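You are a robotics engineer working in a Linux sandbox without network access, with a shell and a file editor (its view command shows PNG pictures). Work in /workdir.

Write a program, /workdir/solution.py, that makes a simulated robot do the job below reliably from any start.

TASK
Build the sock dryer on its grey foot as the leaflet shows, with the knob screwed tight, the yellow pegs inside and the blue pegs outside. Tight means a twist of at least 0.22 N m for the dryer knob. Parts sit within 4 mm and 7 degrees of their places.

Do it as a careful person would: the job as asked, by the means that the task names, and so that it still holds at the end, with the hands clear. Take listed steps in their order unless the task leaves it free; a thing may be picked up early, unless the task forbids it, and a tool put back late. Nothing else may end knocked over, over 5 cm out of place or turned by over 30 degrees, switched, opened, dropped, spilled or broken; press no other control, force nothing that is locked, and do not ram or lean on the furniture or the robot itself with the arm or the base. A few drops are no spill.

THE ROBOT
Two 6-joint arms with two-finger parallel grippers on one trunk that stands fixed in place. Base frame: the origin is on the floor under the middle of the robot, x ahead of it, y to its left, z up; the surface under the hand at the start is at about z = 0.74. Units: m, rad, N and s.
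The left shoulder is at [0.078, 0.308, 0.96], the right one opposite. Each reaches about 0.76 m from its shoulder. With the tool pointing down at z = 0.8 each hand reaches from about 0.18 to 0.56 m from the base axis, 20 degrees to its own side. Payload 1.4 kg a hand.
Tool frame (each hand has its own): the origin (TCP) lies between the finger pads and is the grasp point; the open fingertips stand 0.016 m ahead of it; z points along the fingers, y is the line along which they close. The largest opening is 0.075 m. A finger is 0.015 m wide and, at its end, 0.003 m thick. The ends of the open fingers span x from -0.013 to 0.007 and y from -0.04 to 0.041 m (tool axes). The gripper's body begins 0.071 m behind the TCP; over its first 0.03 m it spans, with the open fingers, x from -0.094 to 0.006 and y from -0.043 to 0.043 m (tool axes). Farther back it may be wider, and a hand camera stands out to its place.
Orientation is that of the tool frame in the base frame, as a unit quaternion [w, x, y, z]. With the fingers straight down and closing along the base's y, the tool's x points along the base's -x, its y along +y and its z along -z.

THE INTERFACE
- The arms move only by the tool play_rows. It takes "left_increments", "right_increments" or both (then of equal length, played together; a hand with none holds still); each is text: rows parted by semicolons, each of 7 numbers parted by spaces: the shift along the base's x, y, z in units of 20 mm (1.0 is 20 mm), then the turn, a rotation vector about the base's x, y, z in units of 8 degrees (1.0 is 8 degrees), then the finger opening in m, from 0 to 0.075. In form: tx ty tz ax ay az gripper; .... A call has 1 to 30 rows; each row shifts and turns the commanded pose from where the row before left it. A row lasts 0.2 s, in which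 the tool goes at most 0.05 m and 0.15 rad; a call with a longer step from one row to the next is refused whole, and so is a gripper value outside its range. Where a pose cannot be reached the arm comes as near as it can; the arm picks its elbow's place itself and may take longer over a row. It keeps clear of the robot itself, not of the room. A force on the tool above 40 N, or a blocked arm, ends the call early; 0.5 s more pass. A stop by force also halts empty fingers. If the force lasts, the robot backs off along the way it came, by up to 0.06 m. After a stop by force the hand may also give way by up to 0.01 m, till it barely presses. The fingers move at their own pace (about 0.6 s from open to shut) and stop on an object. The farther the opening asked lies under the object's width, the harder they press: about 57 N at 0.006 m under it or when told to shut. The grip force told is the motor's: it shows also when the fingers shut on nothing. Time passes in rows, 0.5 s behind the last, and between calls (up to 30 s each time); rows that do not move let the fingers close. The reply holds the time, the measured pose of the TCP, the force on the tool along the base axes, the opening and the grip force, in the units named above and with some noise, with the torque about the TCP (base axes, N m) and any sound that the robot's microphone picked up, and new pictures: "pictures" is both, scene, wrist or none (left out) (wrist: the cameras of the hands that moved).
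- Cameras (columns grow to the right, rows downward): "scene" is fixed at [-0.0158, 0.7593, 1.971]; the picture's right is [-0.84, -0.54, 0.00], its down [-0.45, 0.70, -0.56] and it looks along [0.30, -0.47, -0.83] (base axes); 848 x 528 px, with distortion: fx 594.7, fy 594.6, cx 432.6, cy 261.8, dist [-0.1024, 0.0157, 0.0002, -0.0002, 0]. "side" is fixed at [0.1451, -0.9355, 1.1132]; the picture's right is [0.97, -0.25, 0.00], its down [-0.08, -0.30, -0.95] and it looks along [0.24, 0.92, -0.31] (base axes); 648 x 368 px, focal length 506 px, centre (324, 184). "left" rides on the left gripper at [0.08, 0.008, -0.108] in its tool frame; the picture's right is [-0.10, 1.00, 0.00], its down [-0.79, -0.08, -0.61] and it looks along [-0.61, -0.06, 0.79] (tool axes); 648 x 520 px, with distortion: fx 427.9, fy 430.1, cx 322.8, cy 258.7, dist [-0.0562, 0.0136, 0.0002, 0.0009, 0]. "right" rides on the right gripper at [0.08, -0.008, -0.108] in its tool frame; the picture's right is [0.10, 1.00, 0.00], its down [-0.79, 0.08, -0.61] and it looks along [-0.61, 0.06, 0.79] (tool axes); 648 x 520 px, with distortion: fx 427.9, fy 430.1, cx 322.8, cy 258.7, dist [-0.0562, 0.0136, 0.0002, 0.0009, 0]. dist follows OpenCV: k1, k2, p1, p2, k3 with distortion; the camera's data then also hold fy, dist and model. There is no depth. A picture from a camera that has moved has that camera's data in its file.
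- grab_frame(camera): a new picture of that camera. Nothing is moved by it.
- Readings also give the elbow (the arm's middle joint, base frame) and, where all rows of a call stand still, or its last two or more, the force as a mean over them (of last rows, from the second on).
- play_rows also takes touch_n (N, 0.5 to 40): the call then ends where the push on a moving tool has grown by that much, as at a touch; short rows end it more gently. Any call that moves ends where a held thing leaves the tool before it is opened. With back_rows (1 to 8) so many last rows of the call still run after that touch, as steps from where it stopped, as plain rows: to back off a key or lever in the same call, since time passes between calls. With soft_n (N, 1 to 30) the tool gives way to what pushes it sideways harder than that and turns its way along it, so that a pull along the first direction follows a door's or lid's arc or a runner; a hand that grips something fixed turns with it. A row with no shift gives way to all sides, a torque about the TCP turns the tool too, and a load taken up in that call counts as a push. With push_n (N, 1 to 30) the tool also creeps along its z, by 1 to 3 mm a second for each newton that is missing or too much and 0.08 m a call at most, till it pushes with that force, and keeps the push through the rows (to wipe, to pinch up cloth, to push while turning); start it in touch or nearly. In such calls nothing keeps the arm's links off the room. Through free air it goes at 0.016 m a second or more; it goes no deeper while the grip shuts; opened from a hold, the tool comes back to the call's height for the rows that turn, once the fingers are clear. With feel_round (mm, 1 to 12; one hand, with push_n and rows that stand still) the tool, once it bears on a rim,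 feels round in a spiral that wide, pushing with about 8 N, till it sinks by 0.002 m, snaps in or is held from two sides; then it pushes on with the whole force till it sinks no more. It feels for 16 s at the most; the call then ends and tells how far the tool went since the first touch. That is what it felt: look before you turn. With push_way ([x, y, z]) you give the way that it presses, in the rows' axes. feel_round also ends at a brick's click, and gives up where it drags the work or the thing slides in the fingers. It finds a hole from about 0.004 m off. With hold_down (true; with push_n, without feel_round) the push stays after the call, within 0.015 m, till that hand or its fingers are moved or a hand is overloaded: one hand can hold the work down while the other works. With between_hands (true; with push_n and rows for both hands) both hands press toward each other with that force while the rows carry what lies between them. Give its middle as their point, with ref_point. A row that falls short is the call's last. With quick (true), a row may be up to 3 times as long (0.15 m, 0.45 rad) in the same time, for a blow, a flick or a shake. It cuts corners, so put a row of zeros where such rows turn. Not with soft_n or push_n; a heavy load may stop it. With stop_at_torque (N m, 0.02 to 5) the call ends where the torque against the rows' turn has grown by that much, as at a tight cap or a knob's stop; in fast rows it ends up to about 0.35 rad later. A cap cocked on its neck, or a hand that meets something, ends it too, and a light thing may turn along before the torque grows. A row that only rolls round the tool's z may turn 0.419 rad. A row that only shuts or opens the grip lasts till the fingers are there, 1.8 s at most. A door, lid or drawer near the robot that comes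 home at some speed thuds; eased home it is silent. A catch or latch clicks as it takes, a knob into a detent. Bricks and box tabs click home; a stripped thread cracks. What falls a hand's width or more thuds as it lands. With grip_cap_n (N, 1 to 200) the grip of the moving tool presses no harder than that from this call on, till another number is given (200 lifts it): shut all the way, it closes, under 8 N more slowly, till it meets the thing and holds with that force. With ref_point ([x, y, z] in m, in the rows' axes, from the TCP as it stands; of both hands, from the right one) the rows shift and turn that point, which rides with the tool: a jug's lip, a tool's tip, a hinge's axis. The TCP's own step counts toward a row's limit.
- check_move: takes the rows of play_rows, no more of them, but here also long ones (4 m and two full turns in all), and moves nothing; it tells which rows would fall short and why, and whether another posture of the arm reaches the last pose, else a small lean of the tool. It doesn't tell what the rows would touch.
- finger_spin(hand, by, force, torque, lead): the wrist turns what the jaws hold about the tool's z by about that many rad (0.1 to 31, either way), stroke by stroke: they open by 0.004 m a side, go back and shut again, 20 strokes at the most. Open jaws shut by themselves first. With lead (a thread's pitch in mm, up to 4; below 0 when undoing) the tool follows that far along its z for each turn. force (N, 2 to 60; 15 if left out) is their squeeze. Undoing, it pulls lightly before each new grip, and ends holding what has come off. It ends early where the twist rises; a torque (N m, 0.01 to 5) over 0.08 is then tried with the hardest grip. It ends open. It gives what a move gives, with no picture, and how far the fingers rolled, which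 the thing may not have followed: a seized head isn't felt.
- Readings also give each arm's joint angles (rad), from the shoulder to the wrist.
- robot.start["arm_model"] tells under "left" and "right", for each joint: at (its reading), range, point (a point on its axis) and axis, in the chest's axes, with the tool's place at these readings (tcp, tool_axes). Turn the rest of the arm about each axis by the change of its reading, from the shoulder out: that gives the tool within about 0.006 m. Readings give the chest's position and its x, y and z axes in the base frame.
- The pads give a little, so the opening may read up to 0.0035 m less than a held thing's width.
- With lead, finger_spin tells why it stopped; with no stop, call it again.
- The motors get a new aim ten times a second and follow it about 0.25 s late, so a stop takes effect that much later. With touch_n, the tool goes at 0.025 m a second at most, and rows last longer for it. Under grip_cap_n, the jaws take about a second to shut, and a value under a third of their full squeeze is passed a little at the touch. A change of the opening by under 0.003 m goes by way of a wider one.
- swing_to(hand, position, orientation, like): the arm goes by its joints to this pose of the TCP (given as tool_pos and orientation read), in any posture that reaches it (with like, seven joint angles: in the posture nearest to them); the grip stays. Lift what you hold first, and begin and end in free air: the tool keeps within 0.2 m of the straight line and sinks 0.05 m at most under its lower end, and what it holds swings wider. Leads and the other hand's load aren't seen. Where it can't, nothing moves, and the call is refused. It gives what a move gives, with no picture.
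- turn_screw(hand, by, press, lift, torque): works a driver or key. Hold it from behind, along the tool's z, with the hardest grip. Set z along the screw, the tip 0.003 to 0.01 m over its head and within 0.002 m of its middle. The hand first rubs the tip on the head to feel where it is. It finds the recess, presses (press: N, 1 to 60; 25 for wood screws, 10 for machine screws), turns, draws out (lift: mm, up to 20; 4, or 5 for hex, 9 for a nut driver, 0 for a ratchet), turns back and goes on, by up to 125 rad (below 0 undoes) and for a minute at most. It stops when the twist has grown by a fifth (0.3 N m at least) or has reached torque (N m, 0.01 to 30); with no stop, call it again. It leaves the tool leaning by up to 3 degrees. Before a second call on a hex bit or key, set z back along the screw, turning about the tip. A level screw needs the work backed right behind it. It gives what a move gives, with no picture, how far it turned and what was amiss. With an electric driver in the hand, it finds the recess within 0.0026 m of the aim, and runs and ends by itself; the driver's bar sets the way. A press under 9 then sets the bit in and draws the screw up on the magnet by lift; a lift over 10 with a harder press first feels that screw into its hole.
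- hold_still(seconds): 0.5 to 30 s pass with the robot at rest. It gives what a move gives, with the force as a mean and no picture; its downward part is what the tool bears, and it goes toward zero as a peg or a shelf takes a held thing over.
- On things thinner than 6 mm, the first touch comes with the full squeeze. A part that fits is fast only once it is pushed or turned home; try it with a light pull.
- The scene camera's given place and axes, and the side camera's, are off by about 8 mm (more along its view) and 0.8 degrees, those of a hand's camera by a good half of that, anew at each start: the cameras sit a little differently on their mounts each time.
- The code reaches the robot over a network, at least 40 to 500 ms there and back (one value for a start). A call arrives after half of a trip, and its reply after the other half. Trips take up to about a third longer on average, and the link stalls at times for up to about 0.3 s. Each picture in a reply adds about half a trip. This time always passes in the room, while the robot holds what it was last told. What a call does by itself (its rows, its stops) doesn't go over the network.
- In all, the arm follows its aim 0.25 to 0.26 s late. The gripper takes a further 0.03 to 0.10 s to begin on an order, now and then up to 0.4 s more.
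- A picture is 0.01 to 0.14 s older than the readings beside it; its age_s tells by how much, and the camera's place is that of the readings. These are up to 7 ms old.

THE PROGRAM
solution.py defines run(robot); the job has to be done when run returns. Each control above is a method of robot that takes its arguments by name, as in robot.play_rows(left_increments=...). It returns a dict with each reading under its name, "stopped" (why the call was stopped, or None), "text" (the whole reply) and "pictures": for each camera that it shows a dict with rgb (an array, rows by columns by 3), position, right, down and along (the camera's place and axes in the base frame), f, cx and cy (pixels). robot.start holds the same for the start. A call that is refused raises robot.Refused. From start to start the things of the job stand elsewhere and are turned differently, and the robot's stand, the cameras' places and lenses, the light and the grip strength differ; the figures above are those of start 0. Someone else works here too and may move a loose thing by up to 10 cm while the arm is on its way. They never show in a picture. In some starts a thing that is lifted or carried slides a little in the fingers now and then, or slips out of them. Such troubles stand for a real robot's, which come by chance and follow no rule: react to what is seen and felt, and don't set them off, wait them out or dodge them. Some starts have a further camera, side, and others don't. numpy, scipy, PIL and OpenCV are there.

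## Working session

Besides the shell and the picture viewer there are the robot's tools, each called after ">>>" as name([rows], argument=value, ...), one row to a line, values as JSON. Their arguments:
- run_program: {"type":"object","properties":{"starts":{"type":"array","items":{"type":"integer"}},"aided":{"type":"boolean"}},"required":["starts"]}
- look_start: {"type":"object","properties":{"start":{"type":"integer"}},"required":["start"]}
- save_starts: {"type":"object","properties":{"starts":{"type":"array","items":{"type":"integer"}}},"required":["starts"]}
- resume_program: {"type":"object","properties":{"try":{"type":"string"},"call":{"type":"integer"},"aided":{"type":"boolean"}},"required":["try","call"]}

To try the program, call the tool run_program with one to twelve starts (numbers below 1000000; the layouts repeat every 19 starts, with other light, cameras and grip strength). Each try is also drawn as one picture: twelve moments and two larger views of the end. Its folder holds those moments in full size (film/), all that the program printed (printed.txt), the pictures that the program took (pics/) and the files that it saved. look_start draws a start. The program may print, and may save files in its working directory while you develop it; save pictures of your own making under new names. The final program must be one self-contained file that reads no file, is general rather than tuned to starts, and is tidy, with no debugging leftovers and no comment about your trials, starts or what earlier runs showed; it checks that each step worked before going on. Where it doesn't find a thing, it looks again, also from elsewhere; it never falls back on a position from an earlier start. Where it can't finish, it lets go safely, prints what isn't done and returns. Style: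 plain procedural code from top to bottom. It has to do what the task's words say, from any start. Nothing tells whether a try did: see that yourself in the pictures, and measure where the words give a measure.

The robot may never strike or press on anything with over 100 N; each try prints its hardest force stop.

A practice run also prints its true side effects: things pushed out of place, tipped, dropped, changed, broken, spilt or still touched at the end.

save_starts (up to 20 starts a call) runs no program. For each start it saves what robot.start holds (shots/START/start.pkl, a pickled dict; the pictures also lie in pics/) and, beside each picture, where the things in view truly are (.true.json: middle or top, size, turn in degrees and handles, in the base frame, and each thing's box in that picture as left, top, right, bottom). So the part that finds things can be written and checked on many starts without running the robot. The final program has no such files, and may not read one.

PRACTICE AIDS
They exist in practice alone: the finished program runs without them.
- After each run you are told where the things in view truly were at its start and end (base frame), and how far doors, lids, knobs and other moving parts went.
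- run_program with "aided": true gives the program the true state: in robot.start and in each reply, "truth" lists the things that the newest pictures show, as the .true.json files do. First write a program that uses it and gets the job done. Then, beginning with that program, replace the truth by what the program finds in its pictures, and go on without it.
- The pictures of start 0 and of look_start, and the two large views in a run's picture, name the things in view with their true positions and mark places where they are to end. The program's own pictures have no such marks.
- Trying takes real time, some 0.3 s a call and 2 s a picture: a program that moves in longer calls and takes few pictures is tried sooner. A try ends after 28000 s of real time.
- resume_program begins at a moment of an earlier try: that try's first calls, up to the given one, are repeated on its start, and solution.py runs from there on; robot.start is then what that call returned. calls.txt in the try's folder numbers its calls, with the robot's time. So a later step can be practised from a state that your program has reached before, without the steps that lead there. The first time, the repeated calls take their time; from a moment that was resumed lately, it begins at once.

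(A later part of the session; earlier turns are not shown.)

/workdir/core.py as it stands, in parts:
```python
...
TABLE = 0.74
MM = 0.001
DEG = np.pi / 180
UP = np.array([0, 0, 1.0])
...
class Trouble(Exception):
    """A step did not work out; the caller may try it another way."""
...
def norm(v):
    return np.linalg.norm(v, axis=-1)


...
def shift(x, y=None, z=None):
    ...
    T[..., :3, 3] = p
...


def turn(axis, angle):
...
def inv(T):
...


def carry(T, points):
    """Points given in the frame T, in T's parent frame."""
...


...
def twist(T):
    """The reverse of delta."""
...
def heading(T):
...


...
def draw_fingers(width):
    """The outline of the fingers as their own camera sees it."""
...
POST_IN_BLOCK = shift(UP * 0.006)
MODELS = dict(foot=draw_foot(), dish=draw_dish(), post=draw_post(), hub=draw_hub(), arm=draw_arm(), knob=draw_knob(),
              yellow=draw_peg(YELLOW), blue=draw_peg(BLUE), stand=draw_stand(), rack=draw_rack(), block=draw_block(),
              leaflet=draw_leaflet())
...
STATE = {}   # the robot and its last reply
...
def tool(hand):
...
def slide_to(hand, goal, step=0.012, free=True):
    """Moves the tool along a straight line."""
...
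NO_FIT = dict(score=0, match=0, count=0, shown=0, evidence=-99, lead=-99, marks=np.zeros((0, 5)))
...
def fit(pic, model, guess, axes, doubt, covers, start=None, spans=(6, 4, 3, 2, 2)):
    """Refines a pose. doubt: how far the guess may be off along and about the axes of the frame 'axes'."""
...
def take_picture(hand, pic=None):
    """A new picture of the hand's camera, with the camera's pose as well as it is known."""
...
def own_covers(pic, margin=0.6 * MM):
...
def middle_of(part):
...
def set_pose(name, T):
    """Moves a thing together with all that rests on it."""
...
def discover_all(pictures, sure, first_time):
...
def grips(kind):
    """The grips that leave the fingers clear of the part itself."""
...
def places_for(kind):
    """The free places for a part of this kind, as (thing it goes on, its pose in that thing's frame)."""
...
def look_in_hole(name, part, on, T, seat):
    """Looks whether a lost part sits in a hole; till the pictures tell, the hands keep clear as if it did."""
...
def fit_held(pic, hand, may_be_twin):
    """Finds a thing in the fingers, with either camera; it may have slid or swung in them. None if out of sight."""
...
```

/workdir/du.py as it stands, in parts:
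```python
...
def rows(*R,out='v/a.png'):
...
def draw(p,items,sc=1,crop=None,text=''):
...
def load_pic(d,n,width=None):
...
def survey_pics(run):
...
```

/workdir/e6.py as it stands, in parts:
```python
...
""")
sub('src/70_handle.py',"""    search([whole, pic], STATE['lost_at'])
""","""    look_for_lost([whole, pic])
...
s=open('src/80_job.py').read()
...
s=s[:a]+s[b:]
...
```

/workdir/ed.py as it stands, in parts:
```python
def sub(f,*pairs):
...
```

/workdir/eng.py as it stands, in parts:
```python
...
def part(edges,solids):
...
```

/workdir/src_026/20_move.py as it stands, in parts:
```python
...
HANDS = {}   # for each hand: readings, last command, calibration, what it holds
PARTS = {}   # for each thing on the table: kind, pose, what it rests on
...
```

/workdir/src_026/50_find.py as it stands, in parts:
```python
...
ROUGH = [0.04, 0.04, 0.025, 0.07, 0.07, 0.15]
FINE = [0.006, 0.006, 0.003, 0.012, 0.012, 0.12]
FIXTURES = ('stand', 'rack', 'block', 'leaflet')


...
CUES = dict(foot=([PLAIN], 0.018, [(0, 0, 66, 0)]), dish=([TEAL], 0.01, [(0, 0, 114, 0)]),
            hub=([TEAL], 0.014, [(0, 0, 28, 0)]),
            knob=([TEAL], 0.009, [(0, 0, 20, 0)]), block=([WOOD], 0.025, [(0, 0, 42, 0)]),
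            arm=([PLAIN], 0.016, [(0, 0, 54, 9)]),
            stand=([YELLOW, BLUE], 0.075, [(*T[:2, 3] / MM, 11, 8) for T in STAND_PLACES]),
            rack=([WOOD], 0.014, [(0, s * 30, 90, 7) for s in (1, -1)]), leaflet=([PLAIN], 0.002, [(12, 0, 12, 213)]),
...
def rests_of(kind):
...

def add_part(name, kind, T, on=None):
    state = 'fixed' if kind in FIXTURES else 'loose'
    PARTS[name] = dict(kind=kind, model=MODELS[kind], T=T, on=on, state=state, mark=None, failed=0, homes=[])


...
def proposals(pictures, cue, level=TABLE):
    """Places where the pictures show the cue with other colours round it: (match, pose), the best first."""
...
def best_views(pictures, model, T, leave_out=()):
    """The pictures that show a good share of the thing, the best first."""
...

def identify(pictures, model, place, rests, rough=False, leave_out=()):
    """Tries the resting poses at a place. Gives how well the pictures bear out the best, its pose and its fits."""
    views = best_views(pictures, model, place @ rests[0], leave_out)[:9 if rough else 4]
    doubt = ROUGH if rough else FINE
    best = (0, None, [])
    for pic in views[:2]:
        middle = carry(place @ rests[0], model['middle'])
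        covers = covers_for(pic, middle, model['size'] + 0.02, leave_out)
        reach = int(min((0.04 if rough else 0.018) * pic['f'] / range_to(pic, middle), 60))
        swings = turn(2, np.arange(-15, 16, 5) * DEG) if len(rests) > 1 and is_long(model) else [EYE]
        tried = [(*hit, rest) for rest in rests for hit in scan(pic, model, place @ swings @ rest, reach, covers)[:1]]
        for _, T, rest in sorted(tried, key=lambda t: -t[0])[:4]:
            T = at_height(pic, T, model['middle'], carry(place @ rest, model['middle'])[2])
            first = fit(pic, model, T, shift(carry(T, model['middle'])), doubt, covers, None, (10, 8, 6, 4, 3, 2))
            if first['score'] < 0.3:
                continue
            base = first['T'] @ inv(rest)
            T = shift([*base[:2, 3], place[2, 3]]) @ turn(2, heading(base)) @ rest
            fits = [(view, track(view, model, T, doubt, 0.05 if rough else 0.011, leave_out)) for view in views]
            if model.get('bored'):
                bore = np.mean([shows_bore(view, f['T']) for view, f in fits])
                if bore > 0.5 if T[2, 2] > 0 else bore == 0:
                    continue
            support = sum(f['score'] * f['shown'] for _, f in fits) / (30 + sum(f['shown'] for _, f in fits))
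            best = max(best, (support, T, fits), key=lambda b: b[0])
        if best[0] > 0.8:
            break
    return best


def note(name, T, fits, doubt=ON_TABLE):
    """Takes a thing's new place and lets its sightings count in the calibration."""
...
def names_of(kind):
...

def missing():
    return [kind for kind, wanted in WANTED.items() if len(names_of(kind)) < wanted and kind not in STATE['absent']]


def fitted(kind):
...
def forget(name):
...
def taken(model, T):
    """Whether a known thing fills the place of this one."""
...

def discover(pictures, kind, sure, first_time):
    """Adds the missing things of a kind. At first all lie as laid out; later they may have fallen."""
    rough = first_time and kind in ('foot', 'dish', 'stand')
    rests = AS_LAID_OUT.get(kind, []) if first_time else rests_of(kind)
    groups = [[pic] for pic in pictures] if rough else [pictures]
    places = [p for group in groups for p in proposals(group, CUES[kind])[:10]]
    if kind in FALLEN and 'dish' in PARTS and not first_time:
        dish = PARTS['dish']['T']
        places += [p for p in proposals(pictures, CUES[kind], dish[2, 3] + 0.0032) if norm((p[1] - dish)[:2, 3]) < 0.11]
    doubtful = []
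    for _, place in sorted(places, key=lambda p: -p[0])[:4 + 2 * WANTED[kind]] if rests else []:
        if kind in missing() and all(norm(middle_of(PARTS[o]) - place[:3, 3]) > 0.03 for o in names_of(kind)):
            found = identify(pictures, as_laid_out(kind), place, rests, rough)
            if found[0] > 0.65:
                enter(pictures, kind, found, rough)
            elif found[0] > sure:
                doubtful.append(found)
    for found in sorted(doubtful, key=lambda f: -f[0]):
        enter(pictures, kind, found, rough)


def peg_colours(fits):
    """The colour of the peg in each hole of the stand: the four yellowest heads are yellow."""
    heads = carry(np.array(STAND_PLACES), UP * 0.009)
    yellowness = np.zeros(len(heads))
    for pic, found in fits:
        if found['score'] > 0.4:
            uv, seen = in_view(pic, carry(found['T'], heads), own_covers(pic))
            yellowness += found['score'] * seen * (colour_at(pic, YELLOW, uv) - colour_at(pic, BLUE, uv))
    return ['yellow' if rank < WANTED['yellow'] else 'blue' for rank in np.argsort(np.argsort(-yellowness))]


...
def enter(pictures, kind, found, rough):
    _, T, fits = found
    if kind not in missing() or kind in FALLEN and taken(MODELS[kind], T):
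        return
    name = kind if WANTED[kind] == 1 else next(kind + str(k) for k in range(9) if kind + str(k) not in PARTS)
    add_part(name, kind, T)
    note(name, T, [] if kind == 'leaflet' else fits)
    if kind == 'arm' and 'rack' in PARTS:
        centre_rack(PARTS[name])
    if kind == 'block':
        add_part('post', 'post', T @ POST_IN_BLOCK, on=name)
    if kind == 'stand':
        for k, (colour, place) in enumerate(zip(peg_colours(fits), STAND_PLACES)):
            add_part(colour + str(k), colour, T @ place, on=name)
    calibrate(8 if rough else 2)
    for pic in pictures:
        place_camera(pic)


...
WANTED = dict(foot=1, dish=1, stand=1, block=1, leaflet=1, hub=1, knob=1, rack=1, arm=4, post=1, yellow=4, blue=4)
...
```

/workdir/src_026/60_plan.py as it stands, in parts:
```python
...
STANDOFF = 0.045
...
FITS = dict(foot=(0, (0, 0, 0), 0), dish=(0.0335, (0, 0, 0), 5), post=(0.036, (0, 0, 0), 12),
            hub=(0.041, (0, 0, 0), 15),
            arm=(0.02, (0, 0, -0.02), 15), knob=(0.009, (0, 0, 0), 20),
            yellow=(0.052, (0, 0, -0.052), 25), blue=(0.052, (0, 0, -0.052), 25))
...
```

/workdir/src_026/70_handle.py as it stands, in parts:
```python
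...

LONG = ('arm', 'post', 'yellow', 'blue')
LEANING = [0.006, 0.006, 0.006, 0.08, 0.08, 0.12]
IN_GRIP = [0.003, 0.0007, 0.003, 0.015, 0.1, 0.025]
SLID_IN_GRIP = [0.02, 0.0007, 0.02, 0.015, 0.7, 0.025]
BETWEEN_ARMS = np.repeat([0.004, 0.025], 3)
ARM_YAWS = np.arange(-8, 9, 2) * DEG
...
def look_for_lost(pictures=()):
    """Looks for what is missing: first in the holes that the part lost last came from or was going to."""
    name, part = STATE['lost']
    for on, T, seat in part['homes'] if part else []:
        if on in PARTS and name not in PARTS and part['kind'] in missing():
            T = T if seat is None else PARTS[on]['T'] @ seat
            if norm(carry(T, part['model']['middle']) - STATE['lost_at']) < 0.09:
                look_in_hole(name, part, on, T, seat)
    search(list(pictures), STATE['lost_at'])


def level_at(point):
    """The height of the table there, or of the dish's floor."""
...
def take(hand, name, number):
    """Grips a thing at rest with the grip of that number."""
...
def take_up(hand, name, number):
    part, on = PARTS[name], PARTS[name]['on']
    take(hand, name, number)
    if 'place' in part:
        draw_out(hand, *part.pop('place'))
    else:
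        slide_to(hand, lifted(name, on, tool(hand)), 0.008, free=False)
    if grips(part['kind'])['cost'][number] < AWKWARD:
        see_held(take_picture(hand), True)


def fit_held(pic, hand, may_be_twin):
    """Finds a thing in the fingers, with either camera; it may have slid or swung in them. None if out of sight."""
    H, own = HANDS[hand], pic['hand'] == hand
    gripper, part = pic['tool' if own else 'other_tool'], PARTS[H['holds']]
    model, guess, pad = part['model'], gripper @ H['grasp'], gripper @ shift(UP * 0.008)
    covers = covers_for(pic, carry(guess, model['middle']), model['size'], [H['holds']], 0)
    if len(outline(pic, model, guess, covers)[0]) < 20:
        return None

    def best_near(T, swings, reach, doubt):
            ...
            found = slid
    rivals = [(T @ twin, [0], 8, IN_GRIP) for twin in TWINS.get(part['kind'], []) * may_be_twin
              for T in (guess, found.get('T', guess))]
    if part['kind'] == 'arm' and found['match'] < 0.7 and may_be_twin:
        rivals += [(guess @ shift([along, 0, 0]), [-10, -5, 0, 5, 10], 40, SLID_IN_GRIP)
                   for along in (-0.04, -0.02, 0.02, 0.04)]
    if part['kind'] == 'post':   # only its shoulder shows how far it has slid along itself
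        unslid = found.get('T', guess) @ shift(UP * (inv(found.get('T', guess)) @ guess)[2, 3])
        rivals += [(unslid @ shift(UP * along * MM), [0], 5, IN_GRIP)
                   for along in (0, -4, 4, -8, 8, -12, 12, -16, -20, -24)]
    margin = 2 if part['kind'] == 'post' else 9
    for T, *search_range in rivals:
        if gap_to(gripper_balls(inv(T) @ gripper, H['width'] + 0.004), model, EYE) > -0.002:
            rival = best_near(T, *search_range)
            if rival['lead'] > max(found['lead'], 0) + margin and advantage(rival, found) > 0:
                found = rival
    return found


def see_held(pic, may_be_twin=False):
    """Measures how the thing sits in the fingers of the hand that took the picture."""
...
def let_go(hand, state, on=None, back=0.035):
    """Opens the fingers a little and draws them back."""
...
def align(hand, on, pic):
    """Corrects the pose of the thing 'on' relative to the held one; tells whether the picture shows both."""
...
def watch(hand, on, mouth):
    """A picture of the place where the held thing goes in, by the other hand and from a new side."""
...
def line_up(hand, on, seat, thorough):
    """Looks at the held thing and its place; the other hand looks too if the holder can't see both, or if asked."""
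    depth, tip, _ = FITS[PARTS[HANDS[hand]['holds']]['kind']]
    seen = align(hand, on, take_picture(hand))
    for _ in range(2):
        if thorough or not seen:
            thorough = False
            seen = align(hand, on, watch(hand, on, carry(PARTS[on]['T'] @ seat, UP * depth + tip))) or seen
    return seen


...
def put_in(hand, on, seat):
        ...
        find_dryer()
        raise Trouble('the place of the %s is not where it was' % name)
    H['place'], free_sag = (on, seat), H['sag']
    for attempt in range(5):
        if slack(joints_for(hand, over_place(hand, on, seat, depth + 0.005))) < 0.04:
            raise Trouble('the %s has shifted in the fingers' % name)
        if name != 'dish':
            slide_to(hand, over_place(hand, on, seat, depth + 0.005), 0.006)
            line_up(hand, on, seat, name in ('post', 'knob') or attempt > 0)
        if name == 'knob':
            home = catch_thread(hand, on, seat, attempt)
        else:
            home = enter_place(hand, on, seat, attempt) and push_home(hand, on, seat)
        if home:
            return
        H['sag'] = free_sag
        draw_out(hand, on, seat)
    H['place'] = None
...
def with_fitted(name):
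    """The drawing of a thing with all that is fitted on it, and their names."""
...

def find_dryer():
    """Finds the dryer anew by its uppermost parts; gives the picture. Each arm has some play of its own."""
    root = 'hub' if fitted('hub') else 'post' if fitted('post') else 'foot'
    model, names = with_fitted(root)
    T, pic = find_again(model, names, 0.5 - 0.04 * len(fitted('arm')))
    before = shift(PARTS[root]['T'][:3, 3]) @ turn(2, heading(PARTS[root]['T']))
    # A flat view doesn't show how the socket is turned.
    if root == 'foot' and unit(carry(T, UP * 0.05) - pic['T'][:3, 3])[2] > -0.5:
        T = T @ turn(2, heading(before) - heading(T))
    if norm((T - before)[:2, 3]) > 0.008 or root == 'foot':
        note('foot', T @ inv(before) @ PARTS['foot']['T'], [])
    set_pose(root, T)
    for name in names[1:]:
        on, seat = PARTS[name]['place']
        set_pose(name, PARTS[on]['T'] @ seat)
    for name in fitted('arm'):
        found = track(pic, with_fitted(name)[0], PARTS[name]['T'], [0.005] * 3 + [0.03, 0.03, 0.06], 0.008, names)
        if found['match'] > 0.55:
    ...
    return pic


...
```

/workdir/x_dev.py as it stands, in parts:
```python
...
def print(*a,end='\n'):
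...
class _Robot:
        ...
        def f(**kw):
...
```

```bash
cd /workdir; cat > t108.py <<'E'
from du import *
d,P=survey_pics('026_start124');discover_all(P,.65,True)
T0=PARTS['post']['T'];ims=[]
for n in (115,117,125,139,153):
    p=load_pic(d,n,.012)
    M=[(fit(p,draw_fingers(w*MM),p['tool'],p['T'],[1e-5]*6,[],None,(2,))['match'],w) for w in np.arange(5,18,.5)];w=max(M)[1]*MM
    p=load_pic(d,n,w);H=HANDS['left']
    if n==115:
        g=inv(p['tool'])@shift(UP*.055)@T0;g[1,3]=0;print(twist(g), carry(inv(g),[0,0,0]))
        tb=grips('post');k=np.abs(tb['pose']-inv(g))[:,:3].dot([1,1,1,20]).sum(1).argmin();H.update(holds='post',grasp=inv(tb['pose'][k]),held_width=.0155);PARTS['post'].update(state='held',on=None)
    t=time.process_time();f=fit_held(p,'left',False);H['grasp']=inv(p['tool'])@f['T']
    print(n,'w',w,max(M)[0].round(2),'match %.2f'%f['match'],'tcp in post',carry(inv(H['grasp']),[0,0,0])*1e3,'axis',H['grasp'][:3,2],'cpu %.1f'%(time.process_time()-t))
    ims.append(draw(p,[(MODELS['post'],f['T'],own_covers(p,0))],1.4,(110,330)))
rows(ims)
E
python t108.py; sed -n 96,146p src/20_move.py
```

```text
[ 0.05  0.    0.16 -2.05 -2.07  0.32] [0.   0.   0.17]
115 w 0.011 0.86 match 0.83 tcp in post [  0.13   2.8  157.1 ] axis [-0.31 -0.   -0.95] cpu 0.6
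117 w 0.011 0.89 match 0.87 tcp in post [  0.65   2.79 156.85] axis [-0.29 -0.03 -0.96] cpu 0.6
125 w 0.011 0.89 match 0.77 tcp in post [  0.89  -0.49 187.09] axis [-0.21 -0.05 -0.98] cpu 0.5
139 w 0.011 0.89 match 0.80 tcp in post [  0.75  -1.9  208.61] axis [-0.17 -0.06 -0.98] cpu 0.7
153 w 0.011 0.91 match 0.77 tcp in post [  0.63  -2.87 207.97] axis [-0.13 -0.06 -0.99] cpu 0.6
def send(poses, **options):
    """Plays the commanded poses of one or both hands; returns why the robot stopped, or None."""
    tables = {h: rows_between([HANDS[h]['sent'], *P], [HANDS[h]['opening']] * len(P)) for h, P in poses.items()}
    size = np.max([np.maximum(norm(t[:, :3]) / 2.4, norm(t[:, 3:6]) / 1.05) for t in tables.values()], 0)
    pieces = size.astype(int) + 1
    for t in tables.values():
        t[:, :6] /= pieces[:, None]
    tables = {h: np.repeat(t, pieces, 0) for h, t in tables.items()}
    for first in range(0, pieces.sum(), 30):
        rows = {h + '_increments': ';'.join(' '.join('%.5f' % v for v in row) for row in t[first:first + 30])
                for h, t in tables.items()}
        reply = STATE['robot'].play_rows(pictures='none', **rows, **options)
        take_reply(reply)
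        stopped = reply['stopped'] or 'out of reach' in reply['text'] and FELL_SHORT
        for hand, t in tables.items():
            H = HANDS[hand]
            for row in t[first:first + 30]:
                tcp = H['sent'][:3, 3]
                H['sent'] = delta(np.r_[tcp + 0.02 * row[:3], 8 * DEG * row[3:6]]) @ shift(-tcp) @ H['sent']
            if stopped:
                H['sent'] = read_pose(reply, hand) if reply['stopped'] else links(hand, H['q'] + H['sag'])[3]
        for hand, H in HANDS.items():
            if has_slipped(hand):
                raise Trouble('the %s slipped out of the %s hand' % (H['holds'], hand))
        if stopped:
            return stopped
    return None


def has_slipped(hand):
    H = HANDS[hand]
    return H['holds'] and H['opening'] == 0 and H['width'] < H['slips_at']


def follow(paths, free=True, **options):
    """Follows joint paths, one row a point. In free air it learns how far the joints sag."""
    count = max(len(path) for path in paths.values())
    plans = {h: commands(h, [*path, *[path[-1]] * (count - len(path))], False) for h, path in paths.items()}
    for hand, path in paths.items():
        swing = np.r_[HANDS[hand]['q'][0], np.array(path)[:, 0]]
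        moving = np.nonzero(np.abs(np.diff(swing)) > 1e-6)[0]
        reversals = np.nonzero(np.diff(np.sign(np.diff(swing)[moving])))[0]
        HANDS[hand]['turned_at'] = swing[moving[reversals[-1] + 1] if len(reversals) else 0]
    stopped = send({h: plan[0] for h, plan in plans.items()}, **options)
    if free and not stopped:
        for hand, (_, lead) in plans.items():
            miss = np.clip(paths[hand][-1] - HANDS[hand]['q'], -0.015, 0.015)
            HANDS[hand]['sag'] = np.clip(HANDS[hand]['sag'] + 0.5 * miss * (np.abs(lead) > 0.9), -0.035, 0.035)
    return stopped
```

View /workdir/v/a.png

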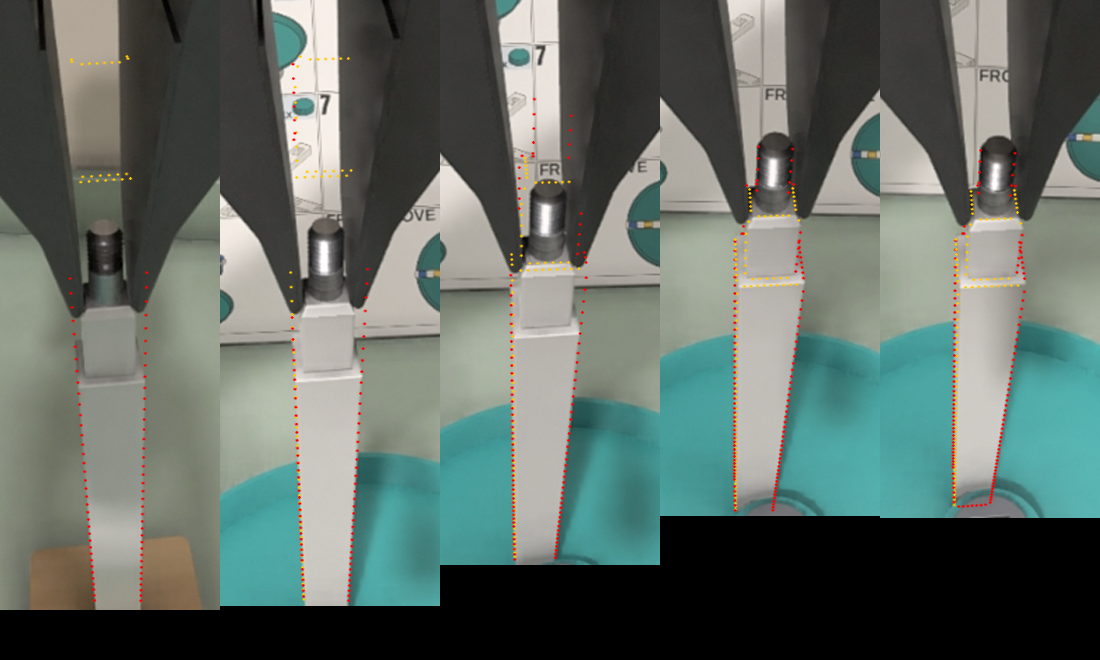

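```bash
cd /workdir
sed -n 77,150p src/50_find.py; sed -n 364,396p src/50_find.py; sed -n 56,145p src/80_job.py; grep -h "gripper_width: 0.01[0-9]" runs/025_start10[6-9]/texts.txt | grep -o "left_gripper_width: 0.01[0-9]*" | sort | uniq -c | sort -k3 | awk '{printf "%s:%s ",$3,$1}'
```

```text
def covers_for(pic, middle, size, leave_out=(), margin=0.8 * MM):
    """All that may hide a thing of this size from the camera."""
    eye = pic['T'][:3, 3]
    way = middle - eye
    covers = own_covers(pic) + [(gripper_solids(pic['other_width']), pic['other_tool'], 0.003)]
    for name, part in PARTS.items():
        to = middle_of(part) - eye
        along = np.clip(to @ way / (way @ way), 0, 1)
        if name not in leave_out and norm(to - along * way) < part['model']['size'] + size + 0.005:
            covers.append((part['model']['solids'], part['T'], margin))
    return covers


def from_above(pictures, colours, height):
    """How much of the colours the pictures show at each cell of the grid, and how often the cell was seen."""
    points = np.c_[GRID.reshape(-1, 2), np.full(GRID[..., 0].size, height)]
    total, count = np.zeros(len(points)), np.zeros(len(points))
    for pic in pictures:
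        covers = own_covers(pic, 3 * MM) + [(p['model']['solids'], p['T'], 0.008 if name == 'leaflet' else 0.003)
                                            for name, p in PARTS.items() if name != 'rack' and p['on'] != 'stand']
        uv, seen = in_view(pic, points, covers)
        total[seen] += np.max([colour_at(pic, colour, uv[seen]) for colour in colours], 0)
        count += seen
    return (total / np.maximum(count, 1)).reshape(GRID.shape[:2]), count.reshape(GRID.shape[:2])


def proposals(pictures, cue, level=TABLE):
    """Places where the pictures show the cue with other colours round it: (match, pose), the best first."""
    colours, height, patches = cue
    amount, count = from_above(pictures, colours, level + height)
    reach = int(max(np.hypot(abs(x) + hx, abs(y) + hy) for x, y, hx, hy in patches) * MM / CELL) + 8
    cells = np.stack(np.meshgrid(*[np.arange(-reach, reach + 1) * CELL] * 2, [0], indexing='ij'), -1)[:, :, 0]
    blocks = np.array([(*patch, -999, 999) for patch in patches]) * MM
    yaws = np.arange(-90, 90, 6) * DEG if patches[0][3] else np.zeros(1)
    seen = (count > 0).astype(np.float32)
    matches = []
    for yaw in yaws:
        local = cells @ turn(2, yaw)[:3, :3]
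        out = block_distance(blocks, local)
        inside, around = out < 0.001, (out > 0.007) & (out < 0.02 + 0.1 * height)
        if patches[0][3] > 100:
            around &= local[..., 0] < 0.015
        match = 0
        for sign, area in ((1, inside), (-1, around)):
            kernel = (area / area.sum()).astype(np.float32)
            known = cv2.filter2D(seen, -1, kernel, borderType=cv2.BORDER_CONSTANT)
            coloured = cv2.filter2D(amount.astype(np.float32), -1, kernel, borderType=cv2.BORDER_CONSTANT)
            match = match + sign * coloured / (0.25 + 0.75 * known)
        matches.append(match)
    best, which = np.max(matches, 0), np.argmax(matches, 0)
    peaks = np.argwhere((best >= cv2.dilate(best, np.ones((7, 7), np.uint8))) & (best > 0.22))
    return sorted([(best[i, j], shift([*GRID[i, j], level]) @ turn(2, yaws[which[i, j]])) for i, j in peaks],
                  key=lambda p: -p[0])


def range_to(pic, point):
    return norm(point - pic['T'][:3, 3])


def at_height(pic, T, point, height):
    """Slides a pose along the line of sight till its point (part frame) is at this height."""
    at = carry(T, point)
    way = at - pic['T'][:3, 3]
    return shift(way * (height - at[2]) / min(way[2], -0.05)) @ T


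def track(pic, model, guess, doubt, reach, leave_out=(), about=None, yaws=(0,)):
    """Fits a drawing that is expected within reach (m) of the guess, at one of the yaws.
    The doubt holds about its middle or the given point."""
    middle = carry(guess, model['middle'])
    covers = covers_for(pic, middle, model['size'] + reach, leave_out)
    best = scan(pic, model, guess @ turn(2, yaws), int(min(reach * pic['f'] / range_to(pic, middle), 70)) + 2, covers)
    if not best:
        return dict(NO_FIT, T=guess)
    return take_picture(hand)


def next_to_see(pictures, kind, near, tried):
    """Points round the likeliest place of a missing thing: where its colour shows, or where no picture has looked."""
    colours, height, _ = CUES[kind]
    amount, count = from_above(pictures, colours, TABLE + height)
    points = np.dstack([GRID, np.full(count.shape, TABLE + height)])
    bare = clearance((points.reshape(-1, 1, 3) + UP * 0.004, np.zeros(1))).reshape(count.shape) > 0.004
    bare &= (GRID[..., 0] > 0.165) & (GRID[..., 0] < 0.76) & (np.abs(GRID[..., 1]) < 0.56)
    if TEAL in colours and 'dish' in PARTS:
        amount *= np.where(norm(GRID - PARTS['dish']['T'][:2, 3]) < 0.125, 0.05, 1)
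    interest = cv2.GaussianBlur(bare * (amount * 5 + (count == 0)), (0, 0), 0.04 / CELL)
    interest *= 1 / (1 + (norm(GRID - near[:2]) / (0.6 if near[2] == 0 else 0.12)) ** 2)
    for place in tried:
        interest *= 1 - 0.9 * np.exp(-0.5 * (norm(GRID - place) / 0.06) ** 2)
    tried.append(GRID.reshape(-1, 2)[interest.argmax()])
    return points[::3, ::3][(bare & (norm(GRID - tried[-1]) < 0.09))[::3, ::3]]


def search(pictures, near, first_time=False):
    """Looks from one place after another till all things are known."""
    tried = []
    for attempt in range(12):
        if pictures:
            discover_all(pictures, 0.65 if attempt < 3 else 0.55 if attempt < 7 else 0.47, first_time)
        if not missing():
            return
        try:
            pictures.append(picture_of(next_to_see(pictures, missing()[0], near, tried), 0.24, 0.4))
        except Trouble as trouble:
            print('looking elsewhere:', trouble)
    print('not found so far:', ', '.join(missing()))
    costs += 60 * (0.05 - gap) + 9 * (gap < 0.02)
    return spots[np.argsort(costs)[:min((gap > 0.02).sum(), 50)]]


def move_aside(name):
    """Lays a small part on a free spot."""
    part, table = PARTS[name], grips(PARTS[name]['kind'])
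    spots = free_spots(name, part['T'], 1.2)
    best = (np.inf, None, None, None)
    for hand in SIDE:
        costs = taking_costs(hand, name, part['T'], table['cost'] + part['failed'])
        for rank, spot in enumerate(spots):
            if costs.min() + 0.03 * rank < best[0]:
                total = taking_costs(hand, name, spot, costs, 60, with_dryer(STATE['site'])) + 0.03 * rank
                best = min(best, (total.min(), hand, total.argmin(), spot), key=lambda b: b[0])
    _, hand, number, spot = best
    if hand is None:
        raise Trouble('no way to move the ' + name)
    print('aside', name, hand, '%.1f' % _)  # DEBUG
    take_up(hand, name, number)
    put_away(hand, [spot])


def set_down(hand, spot):
    H = HANDS[hand]
    name = H['holds']
    travel(hand, shift(UP * 0.035) @ spot @ inv(H['grasp']))
    slide_to(hand, shift(UP * 0.006) @ spot @ inv(H['grasp']))
    press(hand, [shift(-UP * 0.003) @ spot @ inv(H['grasp'])], [NONE])
    let_go(hand, 'loose', back=STANDOFF)
    PARTS[name]['failed'] = 0
    note(name, spot, [])
    locate(take_picture(hand), name)


def put_away(hand, wanted=()):
    """Lays down what a hand holds: where it is wanted, or in a pose in which it rests, or else as low as it can."""
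    H = HANDS[hand]
    name, part = H['holds'], PARTS[H['holds']]
    rests = rests_of(part['kind'])[::2]
    anyhow = [pointing(NONE, 0, lean * DEG) @ turn(0, roll * DEG) @ H['grasp'] for lean in range(-30, 76, 15)
              for roll in (-40, 0, 40)]
    for given, poses in ((wanted, []), ([T for on, T, _ in part['homes'] if on is None], rests), ([], anyhow)):
        spots = np.array([*given, *[T for pose in poses for T in free_spots(name, pose, 3)], EYE])
        at, middles = spots @ inv(H['grasp']), carry(spots, part['model']['middle'])
        costs = 4 * norm(middles - middle_of(part)) + 150 * (middles[:, 2] - TABLE) * (poses is anyhow)
        costs = np.where(clearance(load_balls(name, spots), [name]) > -0.004, costs, np.inf)
        keys = np.stack([at, at @ shift(-UP * STANDOFF), shift(UP * 0.04) @ at], 1)
        costs = stance_costs(hand, keys, np.full(len(at), H['held_width'] + 0.01), costs, [name], least=0)
        if np.isfinite(costs.min()):
            return set_down(hand, spots[costs.argmin()])
    raise Trouble('no place to lay the %s down' % name)


def slide_foot(site):
    """The foot is too heavy to lift; it is drawn over the table by its boss, and turned square to the robot."""
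    table, start = grips('foot'), PARTS['foot']['T']
    goal = shift(site) @ turn(2, heading(start) - wrap(heading(start), np.pi / 2))
    best = (np.inf, None, None)
    for hand in SIDE:
        costs = table['cost'] + table['placing'] + 0.2 * (hand == 'right') + PARTS['foot']['failed']
        for share in (0, 0.5, 1):
            costs = taking_costs(hand, 'foot', blend(start, goal, share), costs, 600)
        best = min(best, (costs.min(), hand, costs.argmin()), key=lambda b: b[0])
    _, hand, number = best
    if hand is None:
        raise Trouble('cannot reach the foot')
    if gap_to_other_hand(hand, gripper_balls(goal @ table['pose'][number], OPEN)) < 0.05:
        park(OTHER[hand])
    take(hand, 'foot', number)
    target = goal @ inv(HANDS[hand]['grasp'])
    upright, lead = tool(hand), lead_for(hand, UP * 6.0, middle_of(PARTS['foot']))
    for _ in range(40):
        now = error_about(upright[:3, 3], tool(hand), upright) * [1, 1, 0, 0, 0, 1]
        miss = error_about(upright[:3, 3], target, upright) * [1, 1, 0, 0, 0, 1] - now
        if norm(miss[:3]) < 0.0055 and abs(miss[5]) < 3 * DEG or norm(STATE['reply'][hand + '_ft_force']) > 26:
            break
        share = min(1, 0.016 / (norm(miss[:3]) + 1e-9), 0.2 / (abs(miss[5]) + 1e-9))
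        step = shift(upright[:3, 3]) @ delta(now + share * miss) @ shift(-upright[:3, 3]) @ upright
        aims = np.linspace(HANDS[hand]['q'], joints_for(hand, step), 4)[[1, 2, 3, 3]] + lead
        if send({hand: links(hand, aims)[3]}):
            break
        lead = aims[-1] - HANDS[hand]['q']
    let_go(hand, 'loose', back=STANDOFF)
    T = PARTS['foot']['T']
    note('foot', shift([*T[:2, 3], TABLE]) @ turn(2, heading(T)), [])
    set_opening(hand, OPEN)
    locate(look(hand), 'foot')


0.0151:16 0.0152:31 0.0153:49 0.0169:16 0.017:30 0.0171:28 0.0173:28 0.0174:28 0.0175:15 0.0176:3 
```

```bash
cd /workdir; diff -r src src_026; cat ed.py; python - <<'E'
import re,glob
tot=bad=0
for f in glob.glob('/workdir/runs/02[45]_start*/log.txt'):
    t=open(f).read()
    for m in re.finditer(r'peck (yellow|blue)\d[^\n]*\n(?:(?!peck)[^\n]*\n)*?  push(.*?)(  home|  beside)',t,re.S):
        tot+=1
        last=m[2].split('align')[-1]
        if '[' not in last.split('\n')[0]: bad+=1; print(f[-20:],repr(last[:60]),m[3])
print(tot,bad)
E
```

```text
diff -r src/30_vision.py src_026/30_vision.py
255,258c255,257
<         poses = shift(np.outer(np.arange(-40, 41, 2) * MM, pic['T'][:3, 2])) @ pic['tool']
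<         found = max((fit(pic, model, pic['tool'], pic['T'], [0.006, 0.006, 0.012] + [0.005] * 3, [], start)
<                      for _, start in scan(pic, model, poses, 60, [])[:3]), key=lambda f: f['match'])
<         fits.append((found['match'], twist(inv(found['T']) @ pic['T'])))
---
>         _, start = scan(pic, model, [pic['tool'] @ shift(UP * z) for z in np.arange(-16, 17, 2) * MM], 40, [])[0]
>         found = fit(pic, model, pic['tool'], pic['T'], [0.006] * 3 + [0.005] * 3, [], start)
>         fits.append((found['score'], twist(inv(found['T']) @ pic['T'])))
def sub(f,*pairs):
    f='/workdir/src/'+f if f[0].isdigit() else f
    s=open(f).read()
    for a,b in zip(pairs[::2],pairs[1::2]):
        assert a in s,a
        s=s.replace(a,b)
    open(f,'w').write(s)
def between(f,a,b,new):
    f='/workdir/src/'+f if f[0].isdigit() else f
    s=open(f).read();i=s.index(a);j=s.index(b,i+1) if b else len(s)
    open(f,'w').write(s[:i]+new+s[j:])
024_start100/log.txt ' r 71 0 n0 '   home
025_start113/log.txt ' r 69 26 n12 '   home
/024_start94/log.txt ' r 93 0 n0 '   home
025_start111/log.txt ' r 87 49 n4 '   home
025_start111/log.txt ' r 75 44 n4 '   home
/024_start95/log.txt ' r 81 49 n15 '   home
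025_start110/log.txt ' r 86 0 n0 '   home
024_start102/log.txt ' r 82 0 n0 '   home
024_start102/log.txt ' r 81 62 n16 '   home
/024_start96/log.txt ' r 79 76 n17 '   home
024_start105/log.txt ' r 93 48 n15 '   home
024_start105/log.txt ' r 77 26 n6 '   home
025_start116/log.txt ' r 76 100 n17 '   home
025_start107/log.txt ' r 90 59 n16 '   home
025_start107/log.txt ' r 89 92 n17 '   home
025_start114/log.txt ' r 75 54 n9 '   home
024_start101/log.txt ' r 68 0 n0 '   home
025_start106/log.txt ' r 65 27 n12 '   home
025_start112/log.txt ' r 81 24 n11 '   home
025_start112/log.txt ' r 69 45 n8 '   home
/024_start97/log.txt ' r 81 18 n6 '   home
/024_start97/log.txt ' r 88 38 n26 '   home
180 22
```

```bash
cd /workdir; python - <<'E'
from ed import *
# --- post slid far
sub('70_handle.py','''        rivals += [(unslid @ shift(UP * along * MM), [0], 5, IN_GRIP)
                   for along in (0, -4, 4, -8, 8, -12, 12, -16, -20, -24)]
    margin = 2 if part['kind'] == 'post' else 9
''','''        poses = [unslid @ shift(UP * along * MM) for along in (0, -4, 4, -8, 8, -12, 12, *range(-16, -61, -4))]
        rivals += [(T, [0], 5, IN_GRIP) for T in poses if suits_opening(T, gripper, H['width'])]
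        if not suits_opening(found.get('T', guess), gripper, H['width']):
            found = dict(NO_FIT, T=guess)
    margin = 2 if part['kind'] == 'post' else 9
''','''def fit_held(pic, hand, may_be_twin):
''','''def suits_opening(post, gripper, width):
    """Whether fingers this far apart can hold a post in this pose: its neck is narrower than its shaft."""
    over_shoulder = carry(inv(post) @ gripper, UP * 0.014)[2] - 0.177
    return -0.005 < over_shoulder < 0.035 if width < 0.013 else over_shoulder < 0.005


def fit_held(pic, hand, may_be_twin):
''','''    part, on = PARTS[name], PARTS[name]['on']
    take(hand, name, number)
    if 'place' in part:
''','''    part, on = PARTS[name], PARTS[name]['on']
    take(hand, name, number)
    before = part['T']
    if 'place' in part:
''','''        see_held(take_picture(hand), True)


def suits''','''        see_held(take_picture(hand), True)
    risen = (part['T'] - before)[2, 3]
    if on == 'block' and risen < 0.034:
        slide_to(hand, shift(UP * (0.002 - risen)) @ tool(hand), 0.008, free=False)
        let_go(hand, 'loose', on, STANDOFF)
        set_pose(name, PARTS[on]['T'] @ POST_IN_BLOCK)
        raise Trouble('the post slid in the fingers before it was out of its block')


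def suits''')
# --- line up
sub('70_handle.py','''    """Looks at the held thing and its place; the other hand looks too if the holder can't see both, or if asked."""
    depth, tip, _ = FITS[PARTS[HANDS[hand]['holds']]['kind']]
    seen = align(hand, on, take_picture(hand))
    for _ in range(2):
        if thorough or not seen:
            thorough = False
            seen = align(hand, on, watch(hand, on, carry(PARTS[on]['T'] @ seat, UP * depth + tip))) or seen
    return seen
''','''    """Looks at the held thing and its place; the other hand looks too if the holder can't see both, or if asked.
    Tells whether the last look showed both."""
    depth, tip, _ = FITS[PARTS[HANDS[hand]['holds']]['kind']]
    seen = align(hand, on, take_picture(hand)) and not thorough
    for _ in range(2):
        seen = seen or align(hand, on, watch(hand, on, carry(PARTS[on]['T'] @ seat, UP * depth + tip)))
    return seen
''','''            line_up(hand, on, seat, name in ('post', 'knob') or attempt > 0)
''','''            if not line_up(hand, on, seat, name in ('post', 'knob') or attempt > 0) and attempt > 0:
                break
''')
# --- find_dryer from the foot's mark
sub('70_handle.py','''def find_dryer():
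    """Finds the dryer anew by its uppermost parts; gives the picture. Each arm has some play of its own."""
    root = 'hub' if fitted('hub') else 'post' if fitted('post') else 'foot'
    model, names = with_fitted(root)
''','''def restack(root, T):
    """Gives a thing this pose, and all that is fitted on it their seats."""
    set_pose(root, T)
    for name in with_fitted(root)[1][1:]:
        on, seat = PARTS[name]['place']
        set_pose(name, PARTS[on]['T'] @ seat)


def find_dryer():
    """Finds the dryer anew by its uppermost parts; gives the picture. Each arm has some play of its own."""
    restack('foot', PARTS['foot']['mark']['T'])
    root = 'hub' if fitted('hub') else 'post' if fitted('post') else 'foot'
    model, names = with_fitted(root)
''','''    set_pose(root, T)
    for name in names[1:]:
        on, seat = PARTS[name]['place']
        set_pose(name, PARTS[on]['T'] @ seat)
    for name in fitted('arm'):
''','''    restack(root, T)
    for name in fitted('arm'):
''')
# --- a hole that another part fills
sub('70_handle.py','''            if norm(carry(T, part['model']['middle']) - STATE['lost_at']) < 0.09:
                look_in_hole(name, part, on, T, seat)
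''','''            middle = carry(T, part['model']['middle'])
            if norm(middle - STATE['lost_at']) < 0.09 and is_vacant(part['kind'], middle):
                look_in_hole(name, part, on, T, seat)
''')
sub('50_find.py','''def discover(pictures, kind, sure, first_time):
''','''def is_vacant(kind, point):
    return all(norm(middle_of(PARTS[name]) - point) > 0.03 for name in names_of(kind))


def discover(pictures, kind, sure, first_time):
''','''        if kind in missing() and all(norm(middle_of(PARTS[o]) - place[:3, 3]) > 0.03 for o in names_of(kind)):
''','''        if kind in missing() and is_vacant(kind, place[:3, 3]):
''')
E
grep -n "NO_FIT =" -A2 src/*.py; grep -n "mark'\] = \|mark=None\|'mark'\]" src/*.py | cut -c1-150; sed -n 146,169p src/80_job.py; sed -n 264,290p src/60_plan.py; grep -n "def places_for" -A18 src/60_plan.py
```

```text
src/30_vision.py:6:NO_FIT = dict(score=0, match=0, count=0, shown=0, evidence=-99, lead=-99, marks=np.zeros((0, 5)))
src/30_vision.py-7-
src/30_vision.py-8-
src/35_calibrate.py:30:    part['mark'] = dict(T=part['T'], first=part['T'], middle=middle_of(part), doubt=doubt)
src/35_calibrate.py:58:    marks = list({id(s['mark']): s['mark'] for s in STATE['sightings']}.values())
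src/35_calibrate.py:70:                miss = error_about(s['mark']['middle'], T @ s['seen'], s['mark']['T'])
src/35_calibrate.py:72:                terms.append((np.r_[columns[hand], columns[id(s['mark'])]], np.c_[s['slope'], -np.eye(6)],
src/35_calibrate.py:83:        if part['mark']:
src/35_calibrate.py:84:            set_pose(name, part['mark']['T'])
src/50_find.py:54:    PARTS[name] = dict(kind=kind, model=MODELS[kind], T=T, on=on, state=state, mark=None, failed=0, homes=[])
src/50_find.py:212:            add_sighting(pic, PARTS[name]['mark'], found)
src/70_handle.py:28:        if part['mark'] and name != 'leaflet' and range_to(pic, middle_of(part)) < 0.45:
src/70_handle.py:33:                    add_sighting(pic, part['mark'], found)
src/70_handle.py:84:    doubt = FINE if part['mark'] else [0.006] * 3 + [0.1] * 3
src/70_handle.py:96:        part.update(T=found['T'], mark=None)
src/70_handle.py:189:            part.update(state='held', on=None, mark=None)
src/70_handle.py:717:    restack('foot', PARTS['foot']['mark']['T'])
def make_room():
    """One move toward a clear site with the foot on it."""
    if holder():
        return put_away(holder())
    if missing():
        look_for_lost()
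    if 'foot' not in PARTS:
        raise Trouble('cannot find the foot')
    site, foot = STATE.setdefault('site', choose_site()), PARTS['foot']['T']
    placed = norm(foot[:3, 3] - site) < 0.012 and abs(wrap(heading(foot), np.pi / 2)) < 7 * DEG
    small = [name for name, part in PARTS.items() if part['kind'] in SMALL]
    for name in small:
        way, room = way_gap(name, (foot[:3, 3] if placed else site)[None])
        if way[0] < 0.012 or room[0] < (0.012 if placed else 0.022):
            return move_aside(name)
    if not placed:
        return slide_foot(site)
    for name in small:
        if not PARTS[name].get('reach_checked'):
            PARTS[name]['reach_checked'] = True
            if not within_reach(name, with_dryer(site)) and within_reach(name, ROOM):
                return move_aside(name)
    STATE['room_made'] = True

def goals_for(kind):
    return [PARTS[on]['T'] @ seat for on, seat in places_for(kind)]
246:def places_for(kind):
247-    """The free places for a part of this kind, as (thing it goes on, its pose in that thing's frame)."""
248-    if kind == 'dish':
249-        return [('foot', shift(UP * 0.0185) @ T) for T in turns(24)]
250-    if kind == 'post':
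251-        return [('foot', shift(UP * SOCKET_FLOOR) @ T) for T in turns(4)]
252-    if kind == 'hub':
253-        return [('post', shift(UP * 0.177) @ T) for T in turns(4)]
254-    if kind == 'knob':
255-        return [('hub', shift(UP * 0.032) @ T) for T in turns(24)]
256-    if kind == 'arm':
257-        places = [('hub', T @ shift([0.0181, 0, 0.022])) for T in turns(4)]
258-    else:
259-        places = [(arm, shift([SLOTS[kind == 'blue'], 0, 0.01]) @ T) for arm in fitted('arm') for T in turns(2)]
260-    filled = [PARTS[name]['T'][:3, 3] for name in fitted(kind)]
261-    return [(on, seat) for on, seat in places if all(norm((PARTS[on]['T'] @ seat)[:3, 3] - p) > 0.015 for p in filled)]
262-
263-
264-def goals_for(kind):
```

```bash
cd /workdir; python - <<'E'
from ed import *
sub('70_handle.py',"restack('foot', PARTS['foot']['mark']['T'])","restack('foot', (PARTS['foot']['mark'] or PARTS['foot'])['T'])",
"over_shoulder = carry(inv(post) @ gripper, UP * 0.014)[2] - 0.177","over_shoulder = carry(inv(post) @ gripper, np.outer([0.014, -0.005], UP))[:, 2].min() - 0.177",
"""LONG = ('arm', 'post', 'yellow', 'blue')
LEANING = [0.006, 0.006, 0.006, 0.08, 0.08, 0.12]
""","")
sub('50_find.py','''FIXTURES = ('stand', 'rack', 'block', 'leaflet')
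''','''LEANING = [0.006, 0.006, 0.006, 0.08, 0.08, 0.12]
FIXTURES = ('stand', 'rack', 'block', 'leaflet')
LONG = dict(arm=0.107, post=0.218, yellow=0.064, blue=0.064)
''','''def add_part(''','''def leaning_rests(kind):
    """Poses of a long thing that has come to lie with one end on something else."""
    poses = []
    for rest in rests_of(kind):
        middle = carry(rest, MODELS[kind]['middle'])
        for rise in np.array([-3.4, -2.2, -1, 1, 2.2, 3.4]) * min(0.021, 0.23 * LONG[kind]) if middle[2] < 0.016 else []:
            tilt = turn(1, np.arcsin(rise / LONG[kind]))
            poses.append(shift(middle + UP * abs(rise) / 2) @ tilt @ shift(-middle) @ rest)
    return poses


def add_part(''','''def identify(pictures, model, place, rests, rough=False, leave_out=()):
''','''def identify(pictures, model, place, rests, rough=False, leave_out=(), leaning=False):
''','''    doubt = ROUGH if rough else FINE
''','''    doubt = ROUGH if rough else LEANING if leaning else FINE
''','''            T = shift([*base[:2, 3], place[2, 3]]) @ turn(2, heading(base)) @ rest
''','''            T = first['T'] if leaning else shift([*base[:2, 3], place[2, 3]]) @ turn(2, heading(base)) @ rest
''','''def peg_colours(''','''def discover_leaning(pictures, kind):
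    """Adds a missing long thing that has fallen onto the dish's rim or another edge."""
    places = [p for height in (0.01, 0.025) for p in proposals(pictures, CUES[kind], TABLE + height)]
    places = [place for _, place in sorted(places, key=lambda p: -p[0]) if is_vacant(kind, place[:3, 3])]
    found = [identify(pictures, MODELS[kind], shift(UP * (level_at(place[:3, 3] + UP) - place[2, 3])) @ place,
                      leaning_rests(kind), leaning=True) for place in places[:4]]
    support, T, fits = max(found, key=lambda f: f[0], default=(0, None, []))
    if support > 0.62 and len(fits) > 1 and not taken(MODELS[kind], T):
        add_part(new_name(kind), kind, T)


def peg_colours(''','''    name = kind if WANTED[kind] == 1 else next(kind + str(k) for k in range(9) if kind + str(k) not in PARTS)
''','''    name = new_name(kind)
''','''def missing():
''','''def new_name(kind):
    return kind if WANTED[kind] == 1 else next(kind + str(k) for k in range(9) if kind + str(k) not in PARTS)


def missing():
''','''        if not missing():
            return
        try:
''','''        for kind in missing() if attempt in (2, 4, 7, 11) and not first_time else []:
            if kind in LONG:
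                discover_leaning(pictures, kind)
        if not missing():
            return
        try:
''')
E
python build.py x_dev.py; cat > t109.py <<'E'
from du import *
import sys
def dryer(x,y,yaw,upto):
    note('foot',shift([x,y,TABLE])@turn(2,yaw*DEG),[])
    for k in upto:
        n=next(n for n in names_of(k) if PARTS[n]['state']=='loose');pl=places_for(k)[0];PARTS[n].update(T=PARTS[pl[0]]['T']@pl[1],on=pl[0],state='fitted',place=pl,mark=None)
if sys.argv[1]=='129':
    d,P=survey_pics('026_start129');discover_all(P,.65,True);print(missing())
    for k in missing():
        if k in ('knob','arm','hub'): add_part(new_name(k),k,shift([1,1,1]))
    dryer(.29,.018,85,['dish','post','hub']+['arm']*4+['knob']+['yellow']*4+['blue']);STATE['absent']+=['rack','leaflet']
    forget([n for n in names_of('blue') if PARTS[n]['state']=='loose'][0]);kind='blue';N=[896,899,901,903,906,909,911,913,915,917,919]
else:
    d,P=survey_pics('026_start124');discover_all(P,.65,True);print(missing());dryer(.291,.016,1,['dish']);forget('post');kind='post';N=[176,179,182,184,187,189,192,194,197,199,202,204]
    for n in ('hub','knob'): print(n,middle_of(PARTS[n]))
Q=[load_pic(d,n) for n in N];ims=[]
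for k in (2,3,4,5,7,11):
    t=time.process_time();discover_leaning(Q[:k],kind);new=[n for n in names_of(kind) if PARTS[n]['state']=='loose' and not PARTS[n]['on']]
    print(k,'cpu %.0f'%(time.process_time()-t),[(middle_of(PARTS[n])*1e3,PARTS[n]['T'][:3,2]) for n in new])
    if new:
        ims.append([draw(p,[(MODELS[kind],PARTS[new[0]]['T'],own_covers(p))],1,(130,110)) for p in best_views(Q,MODELS[kind],PARTS[new[0]]['T'],new)[:5]]);forget(new[0])
if ims: rows(*ims[:1],*ims[-1:],out='v/l%s.png'%sys.argv[1])
E
(python t109.py 129 > a0.txt 2>&1 & python t109.py 124 > a1.txt 2>&1; wait); cat a0.txt a1.txt; python t108.py
```

```text
3025 lines
['arm']
2 cpu 9 [(array([ 296.22, -115.51,  772.2 ]), array([ 0.01, -0.71, -0.71]))]
3 cpu 10 [(array([ 293.39, -116.6 ,  772.88]), array([ 0.02, -0.72, -0.7 ]))]
4 cpu 10 [(array([ 293.39, -116.6 ,  772.88]), array([ 0.02, -0.72, -0.7 ]))]
5 cpu 12 [(array([ 292.95, -121.88,  771.06]), array([-0.02, -0.78, -0.63]))]
7 cpu 12 [(array([ 292.95, -121.88,  771.06]), array([-0.02, -0.78, -0.63]))]
11 cpu 11 [(array([ 292.95, -121.88,  771.06]), array([-0.02, -0.78, -0.63]))]
[]
hub [0.41 0.15 0.75]
knob [0.2  0.08 0.75]
2 cpu 15 [(array([428.76,  88.66, 768.14]), array([-0.95,  0.24,  0.2 ]))]
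3 cpu 18 [(array([425.72,  87.16, 767.18]), array([-0.94,  0.24,  0.23]))]
4 cpu 24 [(array([424.81,  85.72, 771.36]), array([-0.94,  0.23,  0.25]))]
5 cpu 23 [(array([424.81,  85.72, 771.36]), array([-0.94,  0.23,  0.25]))]
7 cpu 18 [(array([425.72,  87.16, 767.18]), array([-0.94,  0.24,  0.23]))]
11 cpu 18 [(array([428.77,  88.65, 768.1 ]), array([-0.95,  0.24,  0.2 ]))]
[ 0.05  0.    0.16 -2.05 -2.07  0.32] [0.   0.   0.17]
115 w 0.011 0.86 match 0.92 tcp in post [  0.18   4.15 212.29] axis [-0.32 -0.   -0.95] cpu 1.0
117 w 0.011 0.89 match 0.87 tcp in post [  0.64   3.04 211.86] axis [-0.29 -0.03 -0.96] cpu 0.5
125 w 0.011 0.89 match 0.86 tcp in post [  0.67  -0.51 208.84] axis [-0.22 -0.05 -0.97] cpu 0.9
139 w 0.011 0.89 match 0.81 tcp in post [  0.61  -2.11 208.37] axis [-0.17 -0.06 -0.98] cpu 0.9
153 w 0.011 0.91 match 0.77 tcp in post [  0.6   -3.07 207.65] axis [-0.13 -0.06 -0.99] cpu 0.7
```

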